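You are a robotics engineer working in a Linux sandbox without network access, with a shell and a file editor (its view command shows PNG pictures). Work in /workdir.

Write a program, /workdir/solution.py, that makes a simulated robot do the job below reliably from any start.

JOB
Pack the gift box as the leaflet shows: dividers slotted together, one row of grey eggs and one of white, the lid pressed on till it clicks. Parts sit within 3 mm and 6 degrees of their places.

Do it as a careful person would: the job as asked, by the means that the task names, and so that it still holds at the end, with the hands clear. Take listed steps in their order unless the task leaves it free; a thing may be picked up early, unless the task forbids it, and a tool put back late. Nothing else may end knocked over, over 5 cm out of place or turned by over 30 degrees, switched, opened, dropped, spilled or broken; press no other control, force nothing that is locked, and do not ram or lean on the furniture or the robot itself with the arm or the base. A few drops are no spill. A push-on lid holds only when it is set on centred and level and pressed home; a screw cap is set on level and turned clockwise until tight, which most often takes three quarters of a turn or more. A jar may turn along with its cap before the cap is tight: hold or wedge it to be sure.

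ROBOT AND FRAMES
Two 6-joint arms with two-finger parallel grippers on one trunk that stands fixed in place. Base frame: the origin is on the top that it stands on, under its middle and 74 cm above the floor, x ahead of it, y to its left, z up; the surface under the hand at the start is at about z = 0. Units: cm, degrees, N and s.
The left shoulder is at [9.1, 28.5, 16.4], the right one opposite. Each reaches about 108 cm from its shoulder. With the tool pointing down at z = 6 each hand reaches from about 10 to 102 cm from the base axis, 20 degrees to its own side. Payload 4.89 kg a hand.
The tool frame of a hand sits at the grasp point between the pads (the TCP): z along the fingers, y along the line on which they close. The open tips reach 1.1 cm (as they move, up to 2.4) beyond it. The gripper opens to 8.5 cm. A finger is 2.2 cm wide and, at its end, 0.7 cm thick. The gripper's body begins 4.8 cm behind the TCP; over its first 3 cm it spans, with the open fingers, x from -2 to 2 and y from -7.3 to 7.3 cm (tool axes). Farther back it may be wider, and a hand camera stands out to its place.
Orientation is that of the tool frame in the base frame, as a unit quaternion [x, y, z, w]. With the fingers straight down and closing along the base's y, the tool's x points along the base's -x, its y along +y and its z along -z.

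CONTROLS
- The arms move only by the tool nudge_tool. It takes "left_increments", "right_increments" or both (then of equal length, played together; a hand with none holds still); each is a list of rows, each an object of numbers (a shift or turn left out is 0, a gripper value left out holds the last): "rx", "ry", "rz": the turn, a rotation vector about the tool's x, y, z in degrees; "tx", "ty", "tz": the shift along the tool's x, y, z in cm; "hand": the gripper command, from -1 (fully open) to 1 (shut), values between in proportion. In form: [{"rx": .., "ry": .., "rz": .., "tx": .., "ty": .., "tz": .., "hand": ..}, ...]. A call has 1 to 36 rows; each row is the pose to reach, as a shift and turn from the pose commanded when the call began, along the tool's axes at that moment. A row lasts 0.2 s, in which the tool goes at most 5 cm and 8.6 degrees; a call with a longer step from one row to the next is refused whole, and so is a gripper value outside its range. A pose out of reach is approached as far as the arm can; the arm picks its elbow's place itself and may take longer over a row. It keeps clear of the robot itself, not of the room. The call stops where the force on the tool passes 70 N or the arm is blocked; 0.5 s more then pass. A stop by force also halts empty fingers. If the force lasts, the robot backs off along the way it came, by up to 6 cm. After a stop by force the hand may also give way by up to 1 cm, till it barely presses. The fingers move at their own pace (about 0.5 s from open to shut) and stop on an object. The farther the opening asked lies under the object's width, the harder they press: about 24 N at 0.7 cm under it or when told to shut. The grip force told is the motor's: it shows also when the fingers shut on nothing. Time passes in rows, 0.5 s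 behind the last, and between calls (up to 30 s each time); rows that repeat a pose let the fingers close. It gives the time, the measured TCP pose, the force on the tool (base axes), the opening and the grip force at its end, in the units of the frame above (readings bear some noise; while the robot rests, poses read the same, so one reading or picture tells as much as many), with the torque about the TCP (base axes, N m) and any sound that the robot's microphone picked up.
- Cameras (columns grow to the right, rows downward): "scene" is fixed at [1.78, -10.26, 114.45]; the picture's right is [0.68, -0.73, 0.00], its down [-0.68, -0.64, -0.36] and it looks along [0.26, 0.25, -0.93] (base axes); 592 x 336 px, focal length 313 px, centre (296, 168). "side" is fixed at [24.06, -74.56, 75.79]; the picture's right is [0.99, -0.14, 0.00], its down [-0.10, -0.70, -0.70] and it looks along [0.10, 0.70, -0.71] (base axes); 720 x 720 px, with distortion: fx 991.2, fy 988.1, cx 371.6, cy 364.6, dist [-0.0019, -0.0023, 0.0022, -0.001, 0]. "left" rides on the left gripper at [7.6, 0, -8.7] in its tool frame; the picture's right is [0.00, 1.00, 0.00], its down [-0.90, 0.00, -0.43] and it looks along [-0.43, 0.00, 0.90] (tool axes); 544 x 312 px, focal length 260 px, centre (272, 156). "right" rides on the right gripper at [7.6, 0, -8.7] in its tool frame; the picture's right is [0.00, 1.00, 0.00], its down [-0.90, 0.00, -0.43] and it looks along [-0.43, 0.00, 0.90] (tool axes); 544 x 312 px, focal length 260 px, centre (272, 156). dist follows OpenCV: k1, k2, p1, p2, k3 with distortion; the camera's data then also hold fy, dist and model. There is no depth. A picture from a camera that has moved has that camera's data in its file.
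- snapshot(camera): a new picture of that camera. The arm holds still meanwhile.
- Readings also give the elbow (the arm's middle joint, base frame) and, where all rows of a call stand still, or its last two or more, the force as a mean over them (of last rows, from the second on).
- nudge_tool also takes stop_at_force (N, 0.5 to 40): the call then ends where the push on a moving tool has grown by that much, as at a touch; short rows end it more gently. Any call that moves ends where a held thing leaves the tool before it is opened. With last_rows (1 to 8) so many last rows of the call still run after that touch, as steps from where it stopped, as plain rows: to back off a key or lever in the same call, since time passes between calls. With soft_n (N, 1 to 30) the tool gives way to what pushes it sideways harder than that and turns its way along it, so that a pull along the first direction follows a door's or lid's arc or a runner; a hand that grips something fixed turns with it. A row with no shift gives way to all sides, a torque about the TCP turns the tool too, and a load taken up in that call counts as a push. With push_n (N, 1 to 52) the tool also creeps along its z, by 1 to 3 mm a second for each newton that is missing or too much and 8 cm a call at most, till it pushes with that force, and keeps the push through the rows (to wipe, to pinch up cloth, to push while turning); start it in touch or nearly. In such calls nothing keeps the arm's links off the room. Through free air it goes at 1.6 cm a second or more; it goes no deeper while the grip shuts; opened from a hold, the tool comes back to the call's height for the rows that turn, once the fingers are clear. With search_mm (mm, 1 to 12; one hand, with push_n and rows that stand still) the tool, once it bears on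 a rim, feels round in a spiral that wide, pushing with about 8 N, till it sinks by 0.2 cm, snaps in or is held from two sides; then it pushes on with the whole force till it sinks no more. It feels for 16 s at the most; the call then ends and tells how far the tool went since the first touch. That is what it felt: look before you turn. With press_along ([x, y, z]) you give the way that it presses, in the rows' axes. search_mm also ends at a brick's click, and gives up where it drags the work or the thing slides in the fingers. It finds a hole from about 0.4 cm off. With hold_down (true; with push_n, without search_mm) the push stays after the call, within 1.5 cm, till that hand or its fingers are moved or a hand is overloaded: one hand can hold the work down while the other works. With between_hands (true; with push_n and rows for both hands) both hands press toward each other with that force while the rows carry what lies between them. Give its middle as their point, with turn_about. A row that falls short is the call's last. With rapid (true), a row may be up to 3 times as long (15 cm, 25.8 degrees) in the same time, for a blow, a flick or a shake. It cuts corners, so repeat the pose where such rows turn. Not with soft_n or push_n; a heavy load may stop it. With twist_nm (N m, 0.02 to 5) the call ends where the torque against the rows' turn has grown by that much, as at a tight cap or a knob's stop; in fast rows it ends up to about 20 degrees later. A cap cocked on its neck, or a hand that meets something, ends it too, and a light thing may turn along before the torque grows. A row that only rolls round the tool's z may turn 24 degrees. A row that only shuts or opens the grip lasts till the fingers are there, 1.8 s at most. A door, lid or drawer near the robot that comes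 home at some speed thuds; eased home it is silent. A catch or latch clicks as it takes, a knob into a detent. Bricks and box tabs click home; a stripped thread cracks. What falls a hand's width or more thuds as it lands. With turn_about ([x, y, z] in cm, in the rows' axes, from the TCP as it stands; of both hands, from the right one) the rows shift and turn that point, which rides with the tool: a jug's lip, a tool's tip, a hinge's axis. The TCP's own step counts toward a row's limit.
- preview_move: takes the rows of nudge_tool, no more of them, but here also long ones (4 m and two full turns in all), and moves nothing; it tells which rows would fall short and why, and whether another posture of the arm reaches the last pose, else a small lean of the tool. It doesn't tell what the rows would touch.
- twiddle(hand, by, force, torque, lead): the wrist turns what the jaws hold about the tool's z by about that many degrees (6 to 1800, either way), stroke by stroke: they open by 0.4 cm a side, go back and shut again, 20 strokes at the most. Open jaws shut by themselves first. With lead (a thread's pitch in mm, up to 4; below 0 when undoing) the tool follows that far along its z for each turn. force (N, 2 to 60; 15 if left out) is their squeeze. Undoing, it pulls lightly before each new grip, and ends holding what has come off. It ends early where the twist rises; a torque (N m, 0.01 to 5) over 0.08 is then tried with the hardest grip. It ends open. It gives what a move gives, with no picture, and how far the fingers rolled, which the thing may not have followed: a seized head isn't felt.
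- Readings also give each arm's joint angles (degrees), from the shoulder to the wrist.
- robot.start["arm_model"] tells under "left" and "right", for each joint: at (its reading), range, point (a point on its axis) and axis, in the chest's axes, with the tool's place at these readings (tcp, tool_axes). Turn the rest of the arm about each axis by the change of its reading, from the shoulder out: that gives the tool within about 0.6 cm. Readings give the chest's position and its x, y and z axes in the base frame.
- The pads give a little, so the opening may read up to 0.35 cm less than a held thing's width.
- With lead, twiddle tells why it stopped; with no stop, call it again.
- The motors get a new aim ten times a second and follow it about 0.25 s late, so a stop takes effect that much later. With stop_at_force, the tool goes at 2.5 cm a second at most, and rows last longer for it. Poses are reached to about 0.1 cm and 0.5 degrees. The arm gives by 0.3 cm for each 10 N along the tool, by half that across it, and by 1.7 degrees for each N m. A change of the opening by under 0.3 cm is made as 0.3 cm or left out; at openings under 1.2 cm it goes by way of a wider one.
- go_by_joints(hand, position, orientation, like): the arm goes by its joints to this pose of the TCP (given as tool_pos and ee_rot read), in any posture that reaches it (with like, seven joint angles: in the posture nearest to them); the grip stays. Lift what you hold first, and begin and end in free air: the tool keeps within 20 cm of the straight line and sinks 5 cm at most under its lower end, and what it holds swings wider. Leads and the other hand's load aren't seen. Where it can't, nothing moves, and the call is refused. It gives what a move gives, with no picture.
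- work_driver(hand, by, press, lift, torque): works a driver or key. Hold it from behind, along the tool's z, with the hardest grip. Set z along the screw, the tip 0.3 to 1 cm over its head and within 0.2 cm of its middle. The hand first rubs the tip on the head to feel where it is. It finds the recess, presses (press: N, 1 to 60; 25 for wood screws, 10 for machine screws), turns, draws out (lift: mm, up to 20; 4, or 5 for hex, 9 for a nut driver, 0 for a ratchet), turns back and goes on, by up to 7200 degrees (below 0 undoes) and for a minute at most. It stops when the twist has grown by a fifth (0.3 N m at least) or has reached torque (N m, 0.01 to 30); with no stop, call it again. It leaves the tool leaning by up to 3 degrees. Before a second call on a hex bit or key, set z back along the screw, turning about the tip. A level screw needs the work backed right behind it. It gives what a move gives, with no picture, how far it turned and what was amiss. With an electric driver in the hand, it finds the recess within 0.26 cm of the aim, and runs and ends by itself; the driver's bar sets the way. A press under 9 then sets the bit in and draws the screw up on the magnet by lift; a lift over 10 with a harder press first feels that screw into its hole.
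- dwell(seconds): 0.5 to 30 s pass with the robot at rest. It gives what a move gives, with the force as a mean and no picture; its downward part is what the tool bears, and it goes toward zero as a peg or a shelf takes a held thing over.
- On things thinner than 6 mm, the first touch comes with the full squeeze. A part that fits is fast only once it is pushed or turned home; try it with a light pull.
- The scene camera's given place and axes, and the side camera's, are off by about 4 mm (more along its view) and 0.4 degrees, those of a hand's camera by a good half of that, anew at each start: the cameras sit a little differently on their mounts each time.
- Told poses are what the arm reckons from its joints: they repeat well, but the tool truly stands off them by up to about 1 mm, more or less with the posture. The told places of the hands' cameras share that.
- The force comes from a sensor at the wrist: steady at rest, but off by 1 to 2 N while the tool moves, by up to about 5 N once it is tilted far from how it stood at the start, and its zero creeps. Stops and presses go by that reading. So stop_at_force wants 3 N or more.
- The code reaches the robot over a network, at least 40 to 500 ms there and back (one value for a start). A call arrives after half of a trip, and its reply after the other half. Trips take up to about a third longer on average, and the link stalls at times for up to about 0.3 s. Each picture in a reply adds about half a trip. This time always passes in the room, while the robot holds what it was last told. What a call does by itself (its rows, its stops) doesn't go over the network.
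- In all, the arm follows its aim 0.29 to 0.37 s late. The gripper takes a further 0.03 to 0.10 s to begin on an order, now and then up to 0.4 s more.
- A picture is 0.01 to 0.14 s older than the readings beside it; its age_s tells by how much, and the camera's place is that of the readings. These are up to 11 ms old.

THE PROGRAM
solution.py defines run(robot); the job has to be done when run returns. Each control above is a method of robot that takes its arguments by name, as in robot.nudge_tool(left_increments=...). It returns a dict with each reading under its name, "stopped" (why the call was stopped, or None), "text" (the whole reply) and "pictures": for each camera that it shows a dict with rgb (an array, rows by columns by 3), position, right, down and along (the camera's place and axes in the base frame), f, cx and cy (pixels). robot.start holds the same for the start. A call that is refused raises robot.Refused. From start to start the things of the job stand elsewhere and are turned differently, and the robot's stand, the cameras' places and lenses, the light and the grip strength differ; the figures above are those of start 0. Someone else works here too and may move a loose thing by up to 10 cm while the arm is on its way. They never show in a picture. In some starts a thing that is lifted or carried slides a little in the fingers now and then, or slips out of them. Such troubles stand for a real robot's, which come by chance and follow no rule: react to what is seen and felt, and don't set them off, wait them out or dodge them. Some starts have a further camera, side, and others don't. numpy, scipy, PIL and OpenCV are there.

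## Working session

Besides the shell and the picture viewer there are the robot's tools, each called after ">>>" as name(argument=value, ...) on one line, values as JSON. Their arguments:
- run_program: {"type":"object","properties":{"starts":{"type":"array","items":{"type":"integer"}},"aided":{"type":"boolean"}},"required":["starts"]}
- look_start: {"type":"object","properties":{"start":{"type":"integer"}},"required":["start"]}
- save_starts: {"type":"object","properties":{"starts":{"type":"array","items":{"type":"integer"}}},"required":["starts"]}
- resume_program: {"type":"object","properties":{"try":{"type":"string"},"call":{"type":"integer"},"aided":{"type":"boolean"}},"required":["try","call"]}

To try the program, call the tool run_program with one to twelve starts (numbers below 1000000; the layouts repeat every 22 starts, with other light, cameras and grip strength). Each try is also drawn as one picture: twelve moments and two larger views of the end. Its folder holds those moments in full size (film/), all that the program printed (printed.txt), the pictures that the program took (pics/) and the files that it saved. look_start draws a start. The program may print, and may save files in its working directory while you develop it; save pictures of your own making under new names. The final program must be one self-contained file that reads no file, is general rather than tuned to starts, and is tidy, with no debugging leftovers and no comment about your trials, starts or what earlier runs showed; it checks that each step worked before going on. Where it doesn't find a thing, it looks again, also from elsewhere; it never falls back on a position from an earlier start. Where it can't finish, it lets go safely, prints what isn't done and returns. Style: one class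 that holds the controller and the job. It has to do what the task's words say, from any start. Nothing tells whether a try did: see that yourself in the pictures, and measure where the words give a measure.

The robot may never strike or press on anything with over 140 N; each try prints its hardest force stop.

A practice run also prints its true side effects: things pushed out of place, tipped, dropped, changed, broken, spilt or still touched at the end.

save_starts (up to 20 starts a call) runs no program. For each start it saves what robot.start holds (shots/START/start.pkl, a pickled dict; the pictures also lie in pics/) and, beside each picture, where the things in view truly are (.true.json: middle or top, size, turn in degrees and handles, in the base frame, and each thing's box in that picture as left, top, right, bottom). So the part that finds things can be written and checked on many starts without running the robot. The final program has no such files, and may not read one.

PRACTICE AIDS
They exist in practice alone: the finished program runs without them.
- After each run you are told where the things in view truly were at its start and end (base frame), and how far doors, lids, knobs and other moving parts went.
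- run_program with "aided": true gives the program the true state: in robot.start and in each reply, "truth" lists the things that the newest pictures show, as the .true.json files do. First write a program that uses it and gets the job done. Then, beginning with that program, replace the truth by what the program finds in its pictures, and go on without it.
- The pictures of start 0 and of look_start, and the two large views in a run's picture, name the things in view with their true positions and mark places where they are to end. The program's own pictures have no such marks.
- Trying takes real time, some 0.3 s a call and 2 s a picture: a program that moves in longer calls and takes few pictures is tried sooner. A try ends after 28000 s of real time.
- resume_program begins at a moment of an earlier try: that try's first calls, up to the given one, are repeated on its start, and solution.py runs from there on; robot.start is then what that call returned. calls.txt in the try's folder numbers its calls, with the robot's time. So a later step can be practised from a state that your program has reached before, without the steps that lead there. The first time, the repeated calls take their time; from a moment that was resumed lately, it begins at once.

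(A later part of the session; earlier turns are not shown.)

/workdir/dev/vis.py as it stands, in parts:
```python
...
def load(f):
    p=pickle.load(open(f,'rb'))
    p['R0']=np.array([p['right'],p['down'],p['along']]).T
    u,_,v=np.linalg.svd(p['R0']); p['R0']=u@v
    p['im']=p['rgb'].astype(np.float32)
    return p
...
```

View /workdir/dev/m1.png

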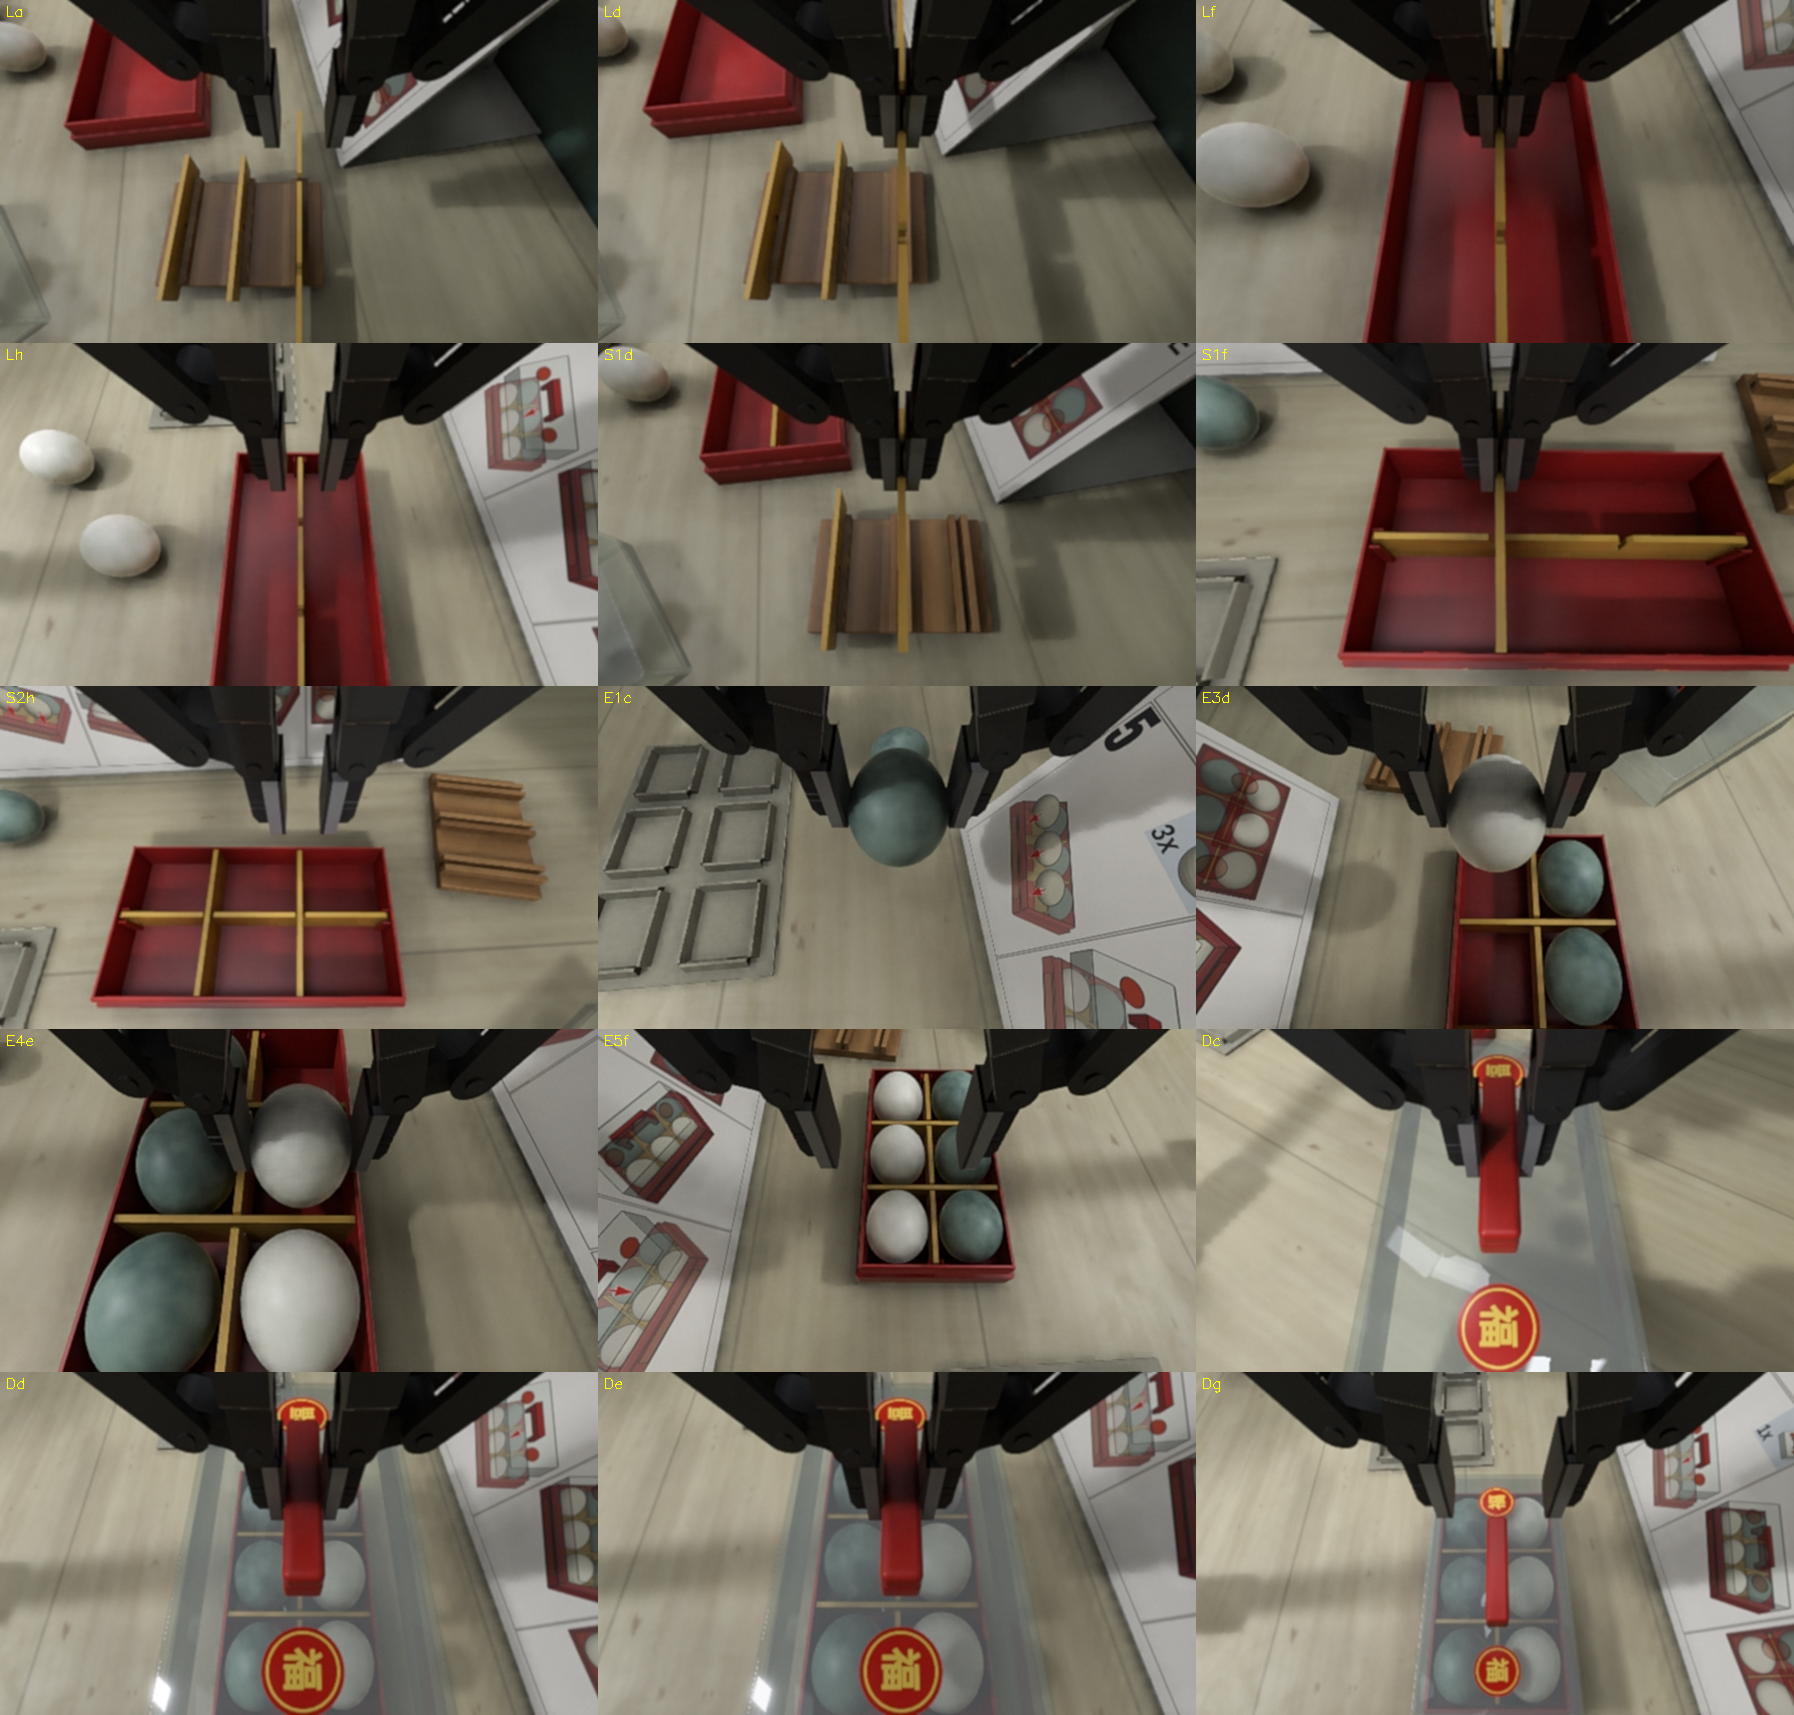

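```bash
cd /workdir; cat > dev/mount.py <<'E'
import sys,glob; sys.path.insert(0,'/workdir/dev')
from vis import *
for run,pat,h in (('006_start2','[LSD]*','right'),('006_start2','E*','left'),('004_start2','[bdl]*','right'),('003_start0','[bdl]*','right')):
    o=[]
    for f in sorted(glob.glob(f'runs/{run}/{pat}.pkl')):
        p=load(f)
        if 'state' not in p: continue
        s=p['state']; R=Rot.from_quat(s[h+'_ee_rot']).as_matrix()
        M=R.T@p['R0']
        o.append(np.r_[R.T@(np.array(p['position'])-s[h+'_tool_pos']),np.degrees(np.arctan2(-M[0,2],M[2,2])),np.degrees(M[1,2]),np.degrees(M[0,0])])
    if o: print(run,h,np.round(np.median(o,0),3),np.round(np.std(o,0),3))
o=[]
for s in range(40):
    d=pickle.load(open(f'shots/{s}/start.pkl','rb'))
    for h in ('left','right'):
        R=Rot.from_quat(d[h+'_ee_rot']).as_matrix(); p=d['pictures'][h]
        o.append(np.r_[R.T@(p['position']-d[h+'_tool_pos']),R.T@p['along']])
print(np.round(np.mean(o,0),4),np.round(np.std(o,0),4))
E
python3 dev/mount.py; grep -n "short divider \[39" runs/006_start2/printed.txt | cut -c1-80 | tail -8; grep -E "^left" runs/006_start2/printed.txt | grep grip | cut -c1-100 | head -8; cat runs/006_start2/pics/003_right.json
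```

```text
006_start2 right [ 7.545 -0.07  -8.669 25.488 -0.051  0.044] [0.035 0.043 0.022 0.068 0.049 0.065]
006_start2 left [ 7.6100e+00  5.0000e-02 -8.6770e+00  2.5515e+01  8.0000e-03  2.9000e-02] [0.073 0.053 0.017 0.063 0.08  0.033]
004_start2 right [ 7.5490e+00 -6.0000e-03 -8.6640e+00  2.5537e+01 -1.5000e-02  3.5000e-02] [0.047 0.059 0.025 0.089 0.085 0.048]
[ 7.5616e+00 -2.8000e-03 -8.6675e+00 -4.3030e-01  1.0000e-04  9.0270e-01] [0.0739 0.0682 0.0152 0.0008 0.001  0.0004]
61:      short divider [39.2, 3.0, 5.1] 177.0 1
93:      short divider [39.2, 2.9, 1.8] 177.0 0
100:      short divider [39.2, 2.9, 1.8] 177.0 0
111:      short divider [39.2, 2.9, 1.8] 177.0 0
143:      short divider [39.2, 3.0, 1.8] 177.0 4
150:      short divider [39.2, 3.0, 1.8] 177.0 4
429:      short divider [39.3, 3.0, 1.8] 177.0 4
left grip 1 F [0.1, 0.2, 0.8] open 4.44 29.7 85.3 {}
left grip -0.22352941176470598 F [0.0, 0.8, 0.7] open 5.24 0.1 95.0 {}
left grip 0.05882352941176472 F [0.2, 0.7, 1.1] open 4.44 19.1 104.9 {}
left grip -0.22352941176470598 F [0.4, 0.4, 0.4] open 5.24 0.0 117.0 {}
left grip 1 F [0.0, 0.5, 0.2] open 4.39 29.8 128.8 {}
left grip -0.22352941176470598 F [-0.1, 0.3, 0.8] open 5.21 0.1 138.2 {}
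left grip 0.05882352941176472 F [0.0, 0.1, 0.3] open 4.44 18.5 149.4 {}
left grip -0.22352941176470598 F [0.1, 0.1, 1.0] open 5.24 0.0 158.9 {}
{"position": [49.56, -26.24, 22.69], "right": [-0.9827, 0.185, -0.0001], "down": [0.1668, 0.8865, 0.4315], "along": [0.0799, 0.4241, -0.9021], "f": 260.3, "cx": 272.0, "cy": 156.0, "age_s": 0.023}
```

```bash
cd /workdir; ls; ls dev runs; cat dev/kin.py; cat dev/ex.py; cat dev/vis.py
```

```text
dev
pics
runs
shots
solution.py
start0
dev:
__pycache__
chroma.py
crop.py
ex.py
fitbox.py
fitdiv.py
flt.sh
gfit.py
kin.py
m1.png
m2.png
mont.py
mount.py
post.py
probe_an.py
summ.py
truth.py
up.py
vis.py
wb.py

runs:
003_start0
004_start2
005_start2
006_start2
import numpy as np
from scipy.spatial.transform import Rotation as Rot
BASE={'left':np.array([6,42,16.4]),'right':np.array([6,-42,16.4])}
SIDE={'left':-1,'right':1}
Z=np.array([0,0,1.])
def ik(h,p,R):
    """returns dict of points or None"""
    B=BASE[h]; s=SIDE[h]; zt=R[:,2]
    W=p-24.2*zt; d=np.hypot(*(W-B)[:2])
    if d<13.5: return None
    a=np.arctan2(W[1]-B[1],W[0]-B[0])-s*np.arcsin(13.4/d)
    er=np.array([np.cos(a),np.sin(a),0]); el=np.array([-er[1],er[0],0])
    u=np.cross(zt,el); u/=np.linalg.norm(u)
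    w2=W-10*u; r=(w2-B)@er; z=w2[2]-B[2]; D=np.hypot(r,z)
    c=(D*D-42.5**2-39.2**2)/(2*42.5*39.2)
    if abs(c)>1: return None
    j4=np.arccos(c); j2=np.arctan2(r,z)-np.arctan2(39.2*np.sin(j4),42.5+39.2*np.cos(j4))
    E=B+42.5*(np.sin(j2)*er+np.cos(j2)*Z)
    j7=np.degrees(np.arctan2(np.cross(u,-R[:,0])@(-zt),u@(-R[:,0])))
    return dict(B=B,a=np.degrees(a),er=er,el=el*s,j2=np.degrees(j2),j4=np.degrees(j4),j7=j7,E=E,w2=w2,W=W,u=u,p=p,R=R)
def caps(k):
    B,el,E,w2,W,u,p,R=[k[n] for n in 'B el E w2 W u p R'.split()]
    zt=R[:,2]; w1=w2-12.7*el
    return {
     'base':(B-16.4*Z,B+2*Z,6.5),
     'shoulder':(B,B+15*el,6),
     'upper':(B+13.8*el,E+13.8*el,5),
     'elbow':(E+14*el,E+2*el,5.5),
     'fore':(E+.7*el,w1,3.8),
     'w1':(w1,w2,4),
     'w2':(w2-2*u,W,4),
     'w3':(W-2*zt,p-10*zt,4),
     'jaws':(p-6*zt-4.5*R[:,1],p-6*zt+4.5*R[:,1],2.8),
     'tips':(p-4.2*R[:,1],p+4.2*R[:,1],1.3),
     'cam':(p+R@[4,0,-11],p+R@[8,0,-10],2.5)}
def segd(a,b,c,d):
    t=np.linspace(0,1,41)[:,None]; P=a+t*(b-a); v=d-c
    s=np.clip((P-c)@v/(v@v+1e-9),0,1)[:,None]
    return np.linalg.norm(P-c-s*v,axis=1).min()
import numpy as np, pickle, cv2
from scipy.spatial.transform import Rotation as Rot

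def down(yaw, pitch=0, roll=0):
    return Rot.from_euler('z', yaw, degrees=True) * Rot.from_euler('y', -pitch, degrees=True) * Rot.from_euler('x', roll, degrees=True) * Rot.from_quat([0, 1, 0, 0])

class J:
    def __init__(s, robot):
        s.r = robot; s.last = robot.start
        s.pose = {h: (np.array(robot.start[h+'_tool_pos']), Rot.from_quat(robot.start[h+'_ee_rot'])) for h in ('left','right')}
    def rows(s, h, p, R, step=4.5, hand=None):
        p0, R0 = s.pose[h]
        p = np.array(p, float)
        d = R0.inv().apply(p - p0); w = (R0.inv()*R).as_rotvec(degrees=True)
        n = max(1, int(np.ceil(max(np.linalg.norm(d)/step, np.linalg.norm(w)/8))))
        rows = [dict(zip(('tx','ty','tz','rx','ry','rz'), map(float, np.r_[d, w]*(i+1)/n))) for i in range(n)]
        if hand is not None:
            for r in rows: r['hand']=hand
        return rows
    def move(s, h, p, R, step=4.5, hand=None, **kw):
        s.last = s.r.nudge_tool(**{h+'_increments': s.rows(h,p,R,step,hand)}, **kw)
        s.pose[h] = (np.array(p,float), R)
        if s.last['stopped'] or np.linalg.norm(np.array(s.last[h+'_tool_pos'])-p)>0.5:
            s.pose[h] = (np.array(s.last[h+'_tool_pos']), Rot.from_quat(s.last[h+'_ee_rot']))
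            print(s.last['text'])
        print(h, np.round(p,2), s.last[h+'_tool_pos'], s.last['stopped'], 'F',s.last[h+'_force'],'T',s.last[h+'_torque'],'open',s.last[h+'_opening'],s.last[h+'_grasp_force'], s.last['time'], {k:v for k,v in s.last.items() if 'sound' in k})
        return s.last
    def grip(s,h,v,n=1):
        s.last = s.r.nudge_tool(**{h+'_increments': [{'hand':v}]*n})
        print(h,'grip',v,'F',s.last[h+'_force'],'open',s.last[h+'_opening'],s.last[h+'_grasp_force'], s.last['time'], {k:v for k,v in s.last.items() if 'sound' in k})
    def preview(s,h,p,R):
        r = s.r.preview_move(**{h+'_increments': s.rows(h,p,R)})
        print('PREVIEW',h,p, {k:v for k,v in r.items() if k not in('truth',)})
    def snap(s, h, name):
        r = s.r.snapshot(camera=h)
        d = dict(r['pictures'][h]); d['state']={k:v for k,v in s.last.items() if k!='pictures'}; d['truth']=r.get('truth')
        pickle.dump(d, open(name+'.pkl','wb'))
        cv2.imwrite(name+'.png', r['pictures'][h]['rgb'][...,::-1])
        return r
    def view(s,h,target,yaw,pitch,dist,name,safe=None):
        R=down(yaw,pitch)
        al=R.apply([-0.43,0,0.903]); cam=np.array(target)-dist*al
        p=cam-R.apply([7.6,0,-8.7])
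        s.move(h,p,R); s.snap(h,name)
    def T(s,name,r=None):
        return [t for t in (r or s.r.start)['truth'] if t['name']==name]
import numpy as np, cv2, pickle
from scipy.spatial.transform import Rotation as Rot
from scipy.optimize import least_squares
from scipy.ndimage import map_coordinates
def load(f):
    p=pickle.load(open(f,'rb'))
    p['R0']=np.array([p['right'],p['down'],p['along']]).T
    u,_,v=np.linalg.svd(p['R0']); p['R0']=u@v
    p['im']=p['rgb'].astype(np.float32)
    return p
def cam(p,d):
    return np.array(p['position'])+p['R0']@d[:3], p['R0']@Rot.from_rotvec(np.radians(d[3:6])).as_matrix()
def proj(p,d,P):
    c,R=cam(p,d); q=(P-c)@R
    return q[...,:2]/q[...,2:]*p['f']+[p['cx']-.5,p['cy']-.5]
def Rz(a):
    a=np.radians(a); return np.array([[np.cos(a),-np.sin(a),0],[np.sin(a),np.cos(a),0],[0,0,1]])
def hits(c,P,lo,hi):
    d=P-c; d=np.where(np.abs(d)<1e-9,1e-9,d)
    a=(lo-c)/d; b=(hi-c)/d
    return np.minimum(a,b).max(1)<np.maximum(a,b).min(1)
def outline(c,blocks,step=0.4):
    """samples in object frame: returns (block idx, unit coords s in [0,1]^3, edge axis)"""
    out=[]
    for k,(lo,hi) in enumerate(blocks):
        face=[[c[a]<lo[a],c[a]>hi[a]] for a in range(3)]
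        for a in range(3):
            b1,b2=[i for i in range(3) if i!=a]
            for i in (0,1):
                for j in (0,1):
                    if face[b1][i]!=face[b2][j]:
                        n=max(1,int((hi[a]-lo[a]-0.3)/step))
                        t=(0.15+(np.arange(n)+.5)/n*(hi[a]-lo[a]-0.3))/(hi[a]-lo[a])
                        s=np.zeros((n,3)); s[:,a]=t; s[:,b1]=i; s[:,b2]=j
                        P=lo+s*(hi-lo); e=np.eye(3)[a]
                        N=np.cross(P-c,e); N/=np.linalg.norm(N,axis=1,keepdims=True)
                        N*=np.sign(((P-(lo+hi)/2)*N).sum(1,keepdims=True))
                        ok=np.ones(n,bool)
                        for m,(l2,h2) in enumerate(blocks):
                            if m!=k: ok&=~hits(c,P+N*0.01,l2,h2)
                        for q in np.where(ok)[0]: out.append((k,*s[q],a,*N[q]))
    return np.array(out)
def sample(im,uv):
    return cv2.remap(im,uv[...,0].astype(np.float32),uv[...,1].astype(np.float32),cv2.INTER_CUBIC,borderMode=cv2.BORDER_CONSTANT,borderValue=(np.nan,)*3)
```

```bash
cd /workdir; cat dev/gfit.py; cat dev/fitbox.py; cat dev/fitdiv.py; cat dev/wb.py; cat dev/truth.py; cat solution.py
```

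```text
import sys,glob; sys.path.insert(0,'/workdir/dev')
from vis import *
FEAT={'red':np.array([1,-1.08,0]),'yellow':np.array([0,1,-1.24]),'warm':np.array([1,0,-1.])}
THR={'red':(0.15,0.08),'yellow':(0.15,0.12),'warm':(0.16,0.12)}
def measure(p,d,P,T,N,colour,rng,w=2.0):
    uv=proj(p,d,P); t=proj(p,d,P+0.01*T)-uv
    n=t[:,::-1]*[1,-1]; n/=np.linalg.norm(n,axis=1,keepdims=True)+1e-12
    n*=np.sign(((proj(p,d,P+0.01*N)-uv)*n).sum(1,keepdims=True))
    s=np.arange(-rng-3,rng+3.01,0.25)
    pr=sample(p['im'],uv[:,None]+n[:,None]*s[None,:,None])
    f=pr@FEAT[colour]; ch=f/(pr.sum(2)+20); K=len(s)-24; k=int(w*4)
    gr=np.nan_to_num(f[:,8:8+K]-f[:,16:16+K])
    ok=(ch[:,12-k:12-k+K]>THR[colour][0])&(ch[:,24:]<THR[colour][1])&(pr[:,24:].sum(2)>130)
    g2=np.where(ok,gr,0); i=g2.argmax(1); r=np.arange(len(i))
    good=(g2[r,i]>8)&(i>0)&(i<K-1); i=np.clip(i,1,K-2)
    good&=(gr[r,i]>=gr[r,i-1])&(gr[r,i]>=gr[r,i+1])
    sub=0.5*(gr[r,i-1]-gr[r,i+1])/(gr[r,i-1]-2*gr[r,i]+gr[r,i+1]-1e-9)
    return good,uv+n*(s[12+i]+0.25*sub)[:,None],n
def frame(x):
    return Rz(x[3])@Rot.from_euler('xy',x[4:6],degrees=True).as_matrix() if len(x)>4 else Rz(x[3]), np.array(x[:3])
def bundle(ps,model,x,free,rngs=(8,4,2.5,2),show=None,verbose=True):
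    """model(x)-> d, bias, [(R,t,blocks,discs,colour)]"""
    x=np.array(x,float)
    def pts(o,S):
        R,t,blocks,discs,col=o
        if S.ndim==2:
            B=np.array(blocks); k=S[:,0].astype(int); return (B[k,0]+S[:,1:4]*(B[k,1]-B[k,0]))@R.T+t
        c,r=discs[int(S[0])]; a=S[1:]; return (c+r*np.c_[np.cos(a),np.sin(a),0*a])@R.T+t
    for rng in rngs:
        d,bias,objs=model(x); obs=[]
        for p in ps:
            c,_=cam(p,d)
            for oi,o in enumerate(objs):
                R,t,blocks,discs,col=o
                if blocks:
                    S=outline(R.T@(c-t),blocks,0.25); g,uv,n=measure(p,d,pts(o,S),np.eye(3)[S[:,4].astype(int)]@R.T,S[:,5:8]@R.T,col,rng)
                    obs.append((p,oi,S[g],uv[g],n[g]))
                for di in range(len(discs)):
                    a=np.linspace(0,2*np.pi,40,endpoint=False); N=np.c_[np.cos(a),np.sin(a),0*a]
                    g,uv,n=measure(p,d,pts(o,np.r_[di,a]),np.cross([0,0,1],N)@R.T,N@R.T,'warm',rng)
                    obs.append((p,oi,np.r_[di,a[g]],uv[g],n[g]))
        def res(y):
            z=x.copy(); z[free]=y; d,bias,objs=model(z)
            return np.concatenate([((proj(p,d,pts(objs[oi],S))-uv)*n).sum(1)+bias for p,oi,S,uv,n in obs])
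        r=least_squares(res,x[free],loss='cauchy',f_scale=rng/6); x[free]=r.x
    if verbose: print(np.round(x,3).tolist(),len(r.fun),np.median(np.abs(r.fun)))
    return x
import sys,glob; sys.path.insert(0,'/workdir/dev')
from vis import *
run=sys.argv[1]; pose0=np.array(eval(sys.argv[2]),float)
ps=[load(f) for f in sorted(glob.glob(run+'/box*.pkl'))+sorted(glob.glob(run+'/rib*.pkl'))]
def blocks(g):
    Lb,Wb,Hb,Lu,Wu,Hu=g
    return [(np.array([-Lb/2,-Wb/2,0]),np.array([Lb/2,Wb/2,Hb])),(np.array([-Lu/2,-Wu/2,Hb]),np.array([Lu/2,Wu/2,Hu]))]
x=np.r_[pose0,np.zeros(6),[19.8,11.3,2.0,19.3,10.8,3.4],0]
def world(x,S):
    B=np.array(blocks(x[9:15])); k=S[:,0].astype(int)
    return (B[k,0]+S[:,1:4]*(B[k,1]-B[k,0]))@Rz(x[2]).T+[x[0],x[1],0]
mode=sys.argv[3] if len(sys.argv)>3 else 'G'
for rng in (10,5,3,2.5):
    obs=[]
    for p in ps:
        c,_=cam(p,x[3:9]); co=Rz(x[2]).T@(c-[x[0],x[1],0])
        S=outline(co,blocks(x[9:15])); P=world(x,S)
        uv=proj(p,x[3:9],P); t=proj(p,x[3:9],P+0.01*np.eye(3)[S[:,4].astype(int)]@Rz(x[2]).T)-uv
        n=t[:,::-1]*[1,-1]; n/=np.linalg.norm(n,axis=1,keepdims=True)
        n*=np.sign(((proj(p,x[3:9],P+0.01*S[:,5:8]@Rz(x[2]).T)-uv)*n).sum(1,keepdims=True))
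        s=np.arange(-rng-3,rng+3.01,0.25)
        pr=sample(p['im'],uv[:,None]+n[:,None]*s[None,:,None])
        red=(pr[...,0]-pr[...,1])/(pr[...,0]+pr[...,1]+10)
        f=pr[...,1] if mode=='G' else pr[...,1]*1.08-pr[...,0]
        gr=f[:,16:-8]-f[:,8:-16]
        ok=(red[:,:-24]>0.25)&(red[:,24:]<0.15)&(pr[:,24:,1]>55)
        gr=np.nan_to_num(gr); g2=np.where(ok,gr,0); i=g2.argmax(1); r=np.arange(len(i))
        good=(g2[r,i]>8)&(i>0)&(i<gr.shape[1]-1)
        i=np.clip(i,1,gr.shape[1]-2)
        good&=(gr[r,i]>=gr[r,i-1])&(gr[r,i]>=gr[r,i+1])
        sub=0.5*(gr[r,i-1]-gr[r,i+1])/(gr[r,i-1]-2*gr[r,i]+gr[r,i+1]-1e-9)
        off=s[12+i]+0.25*sub
        obs.append((p,S[good],(uv+n*off[:,None])[good],n[good],len(S)))
    def res(x,split=False):
        r=[((proj(p,x[3:9],world(x,S))-uv)*n).sum(1)+x[15] for p,S,uv,n,_ in obs]
        return r if split else np.concatenate(r)
    x=least_squares(res,x,loss='cauchy',f_scale=rng/6).x
    print(np.round(x,3), np.median(np.abs(res(x))))
for (p,S,uv,n,N),r in zip(obs,res(x,True)):
    def r1(y):
        z=x.copy(); z[:3]=y; return ((proj(p,z[3:9],world(z,S))-uv)*n).sum(1)+z[15]
    y=least_squares(r1,x[:3],loss='cauchy',f_scale=.4).x
    print(len(r),N,round(np.median(np.abs(r)),2),np.round(y-x[:3],3),round(np.median(np.abs(r1(y))),2))
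import sys; sys.path.insert(0,'/workdir/dev')
from gfit import *
A=np.array
run='runs/004_start2'
d=A([.19,.235,.186,.012,-.225,-.104])
ps=[load(f) for f in sorted(glob.glob(run+'/div*.pkl'))]
def model(x):
    L,S,T,H,sl,sw=x[18:24]
    long=[(A([-L/2,-T/2,-H]),A([L/2,T/2,-H/2]))]+[(A([a,-T/2,-H/2]),A([b,T/2,0])) for a,b in ((-L/2,-sl-sw/2),(-sl+sw/2,sl-sw/2),(sl+sw/2,L/2))]
    short=[(A([-S/2,-T/2,-H]),A([S/2,T/2,0]))]
    return d,x[24],[(*frame(x[6*i:6*i+6]),b,[],'yellow') for i,b in enumerate((long,short,short))]
x=[50.4,-20.6,3.8,-101,0,0,46.2,-19.8,3.8,-101,0,0,42.1,-19,3.8,-101,0,0,18.5,10,.3,2.8,3.1,.4,0]
bundle(ps,model,x,[0,1,2,3,4,6,7,8,9,10,12,13,14,15,16,18,19,22,23,24],(4,3,2.5,2))
bundle(ps,model,x,[0,1,3,6,7,9,12,13,15],(4,3,2.5,2))
for p in ps: bundle([p],model,x,[0,1,3,6,7,9,12,13,15],(4,3,2.5,2))
ps=[load(f) for f in sorted(glob.glob(run+'/lid*.pkl'))]
def model(x):
    L,W,Ht,Hb,leg,Hl,sx,sr=x[4:12]
    b=[(A([-L/2,-W/2,Hb]),A([L/2,W/2,Ht])),(A([-L/2,-W/2,Hl]),A([-L/2+leg,W/2,Hb])),(A([L/2-leg,-W/2,Hl]),A([L/2,W/2,Hb]))]
    return d,x[12],[(*frame(x[:4]),b,[(A([s*sx,0,Hl]),sr) for s in (-1,1)],'red')]
x=[20.9,-23.4,0,30,8,1.4,6.2,5.2,1,3.8,6.8,1.6,0]
x=bundle(ps,model,x,[0,1,3,4,5,6,7,8,9,10,11],(8,4,3,2.5,2))
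for p in ps: bundle([p],model,x,[0,1,3],(4,3,2.5,2))
import sys,glob; sys.path.insert(0,'/workdir/dev')
from vis import *
def table(rgb):
    im=cv2.GaussianBlur(rgb.astype(np.float32),(0,0),1.5)[::3,::3].reshape(-1,3); im=im[(im.sum(1)>180)&(im.max(1)<245)]
    c=np.log(im[:,[0,2]]+1)-np.log(im[:,1:2]+1)
    m=np.array([0.05,-0.22])
    for r in (0.2,0.12,0.08,0.05):
        k=np.linalg.norm(c-m,axis=1)<r
        if k.any(): m=np.median(c[k],axis=0)
    return m,k.mean(),np.median(im[k,1]) if k.any() else 0
if __name__=='__main__':
    print([np.round(np.r_[table(load(f)['rgb'])],2).tolist() for f in sorted(glob.glob('runs/004_start2/*.pkl'))[::4]])
    for s in range(0,40):
        d=pickle.load(open(f'shots/{s}/start.pkl','rb'))
        print(s,*[c[:2]+str(np.round(np.r_[table(d['pictures'][c]['rgb'])],2).tolist()) for c in ('scene','left','right')], 'dist' in d['pictures']['scene'],'dist' in d['pictures']['left'])
import json,glob
def truth(s):
    th={}
    for f in glob.glob(f'/workdir/shots/{s}/pics/*.true.json'):
        for t in json.load(open(f))['things']:
            th[(t['name'],tuple(t['centre']))]=t
    return [th[k] for k in sorted(th)]
import sys; sys.path.insert(0,'/workdir/dev')
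from ex import *
def U(a): return np.array([np.cos(np.radians(a)),np.sin(np.radians(a)),0])
Z=np.array([0,0,1.])
def op(w): return 1-2*w/8.5
def run(robot):
    j = J(robot); h='right'
    def tr(names):
        r=robot.snapshot(camera='scene')
        for t in r['truth']:
            if any(n in t['name'] for n in names): print('     ',t['name'],t['centre'],t['yaw'],t['tilt'])
    B=np.array([39.08,-.125,0]); by=86.88
    j.move('left',[45,45,30],down(0))
    def divider(c,yaw,off,T,ty,name):
        R=down(yaw); g=np.array(c)+off*U(yaw)
        j.move(h,g+Z*14,R,hand=op(2.0)); j.snap(h,name+'a')
        j.move(h,g+Z*4.74,R,step=2,stop_at_force=8); j.snap(h,name+'b')
        j.grip(h,1); j.snap(h,name+'c')
        j.move(h,g+Z*12,R,step=1.5); j.snap(h,name+'d')
        R=down(ty); g=T+off*U(ty)
        j.move(h,g+Z*12,R); j.snap(h,name+'e')
        j.move(h,g+Z*7.6,R,step=2); j.snap(h,name+'f'); tr(['divider','box'])
        for z in (6.8,6.0,5.2,4.6,4.2,3.9,3.6):
            r=j.move(h,g+Z*z,R,step=.3,stop_at_force=5)
            if r['stopped']: break
        j.snap(h,name+'g'); tr(['divider','box'])
        j.grip(h,op(1.5))
        j.move(h,g+Z*14,R,step=2); j.snap(h,name+'h'); tr(['divider','box'])
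    divider([50.52,-20.63,0],79.1,1.9,B,by,'L')
    divider([46.25,-19.8,0],79.0,2.3,B+3.12*U(by),by-90,'S1')
    divider([42.14,-19.0,0],78.9,2.3,B-3.12*U(by),by-90,'S2')
    j.move(h,[45,-35,25],down(0))
    h='left'
    eggs=[(28,28,2.7,28),(48.8,21.1,2.3,85),(50.1,33.3,2.3,12),(25.9,2.3,2.3,-21),(34.3,44.3,2.3,-31),(18.8,10.7,2.3,-26)]
    for k,(x,y,z,yaw) in enumerate(eggs):
        R=down(yaw); g=np.array([x,y,z-.05+2.19-(0.3,0.3,0.0,0.0,0.6,0.6)[k]])
        j.move(h,g+Z*10,R,hand=op(6.5)); j.snap(h,f'E{k}a')
        j.move(h,g,R,step=2,stop_at_force=8)
        j.grip(h,op(4.0) if k%2 else 1); j.snap(h,f'E{k}b')
        j.move(h,g+Z*9,R,step=2); j.snap(h,f'E{k}c'); tr(['egg'])
        ty=by-180*(k%2); R=down(ty); c=B+6.25*(k%3-1)*U(by)+2.62*(1 if k<3 else -1)*U(by+90)
        j.move(h,c+Z*13,R); j.snap(h,f'E{k}d')
        j.move(h,c+Z*5.7,R,step=1,stop_at_force=5); j.snap(h,f'E{k}e'); tr(['egg'])
        j.grip(h,op(5.2))
        j.move(h,c+Z*14,R,step=2); j.snap(h,f'E{k}f'); tr(['egg','box'])
    j.move(h,[45,45,30],down(0))
    h='right'
    g=np.array([21.05,-23.45,0]); R=down(29.93)
    j.move(h,g+Z*16,R,hand=op(4)); j.snap(h,'Da')
    j.move(h,g+Z*7.1,R,step=2,stop_at_force=8); j.grip(h,1); j.snap(h,'Db')
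    j.move(h,g+Z*15,R,step=2); j.snap(h,'Dc')
    R=down(by); j.move(h,B+Z*15,R); j.snap(h,'Dd')
    j.move(h,B+Z*12.2,R,step=2); j.snap(h,'De'); tr(['lid','box'])
    for z in np.arange(10.6,8.0,-.3):
        r=j.move(h,B+Z*z,R,step=.15,stop_at_force=30)
        print('   ',[l for l in r['text'].split('\n') if not l.startswith(('left','right_','chest','time','right joints'))])
        if r['stopped']: break
    j.snap(h,'Df'); tr(['lid','box'])
    j.grip(h,op(4)); j.move(h,B+Z*20,R); j.snap(h,'Dg')
    j.move(h,[45,-35,25],down(0)); tr([''])
```

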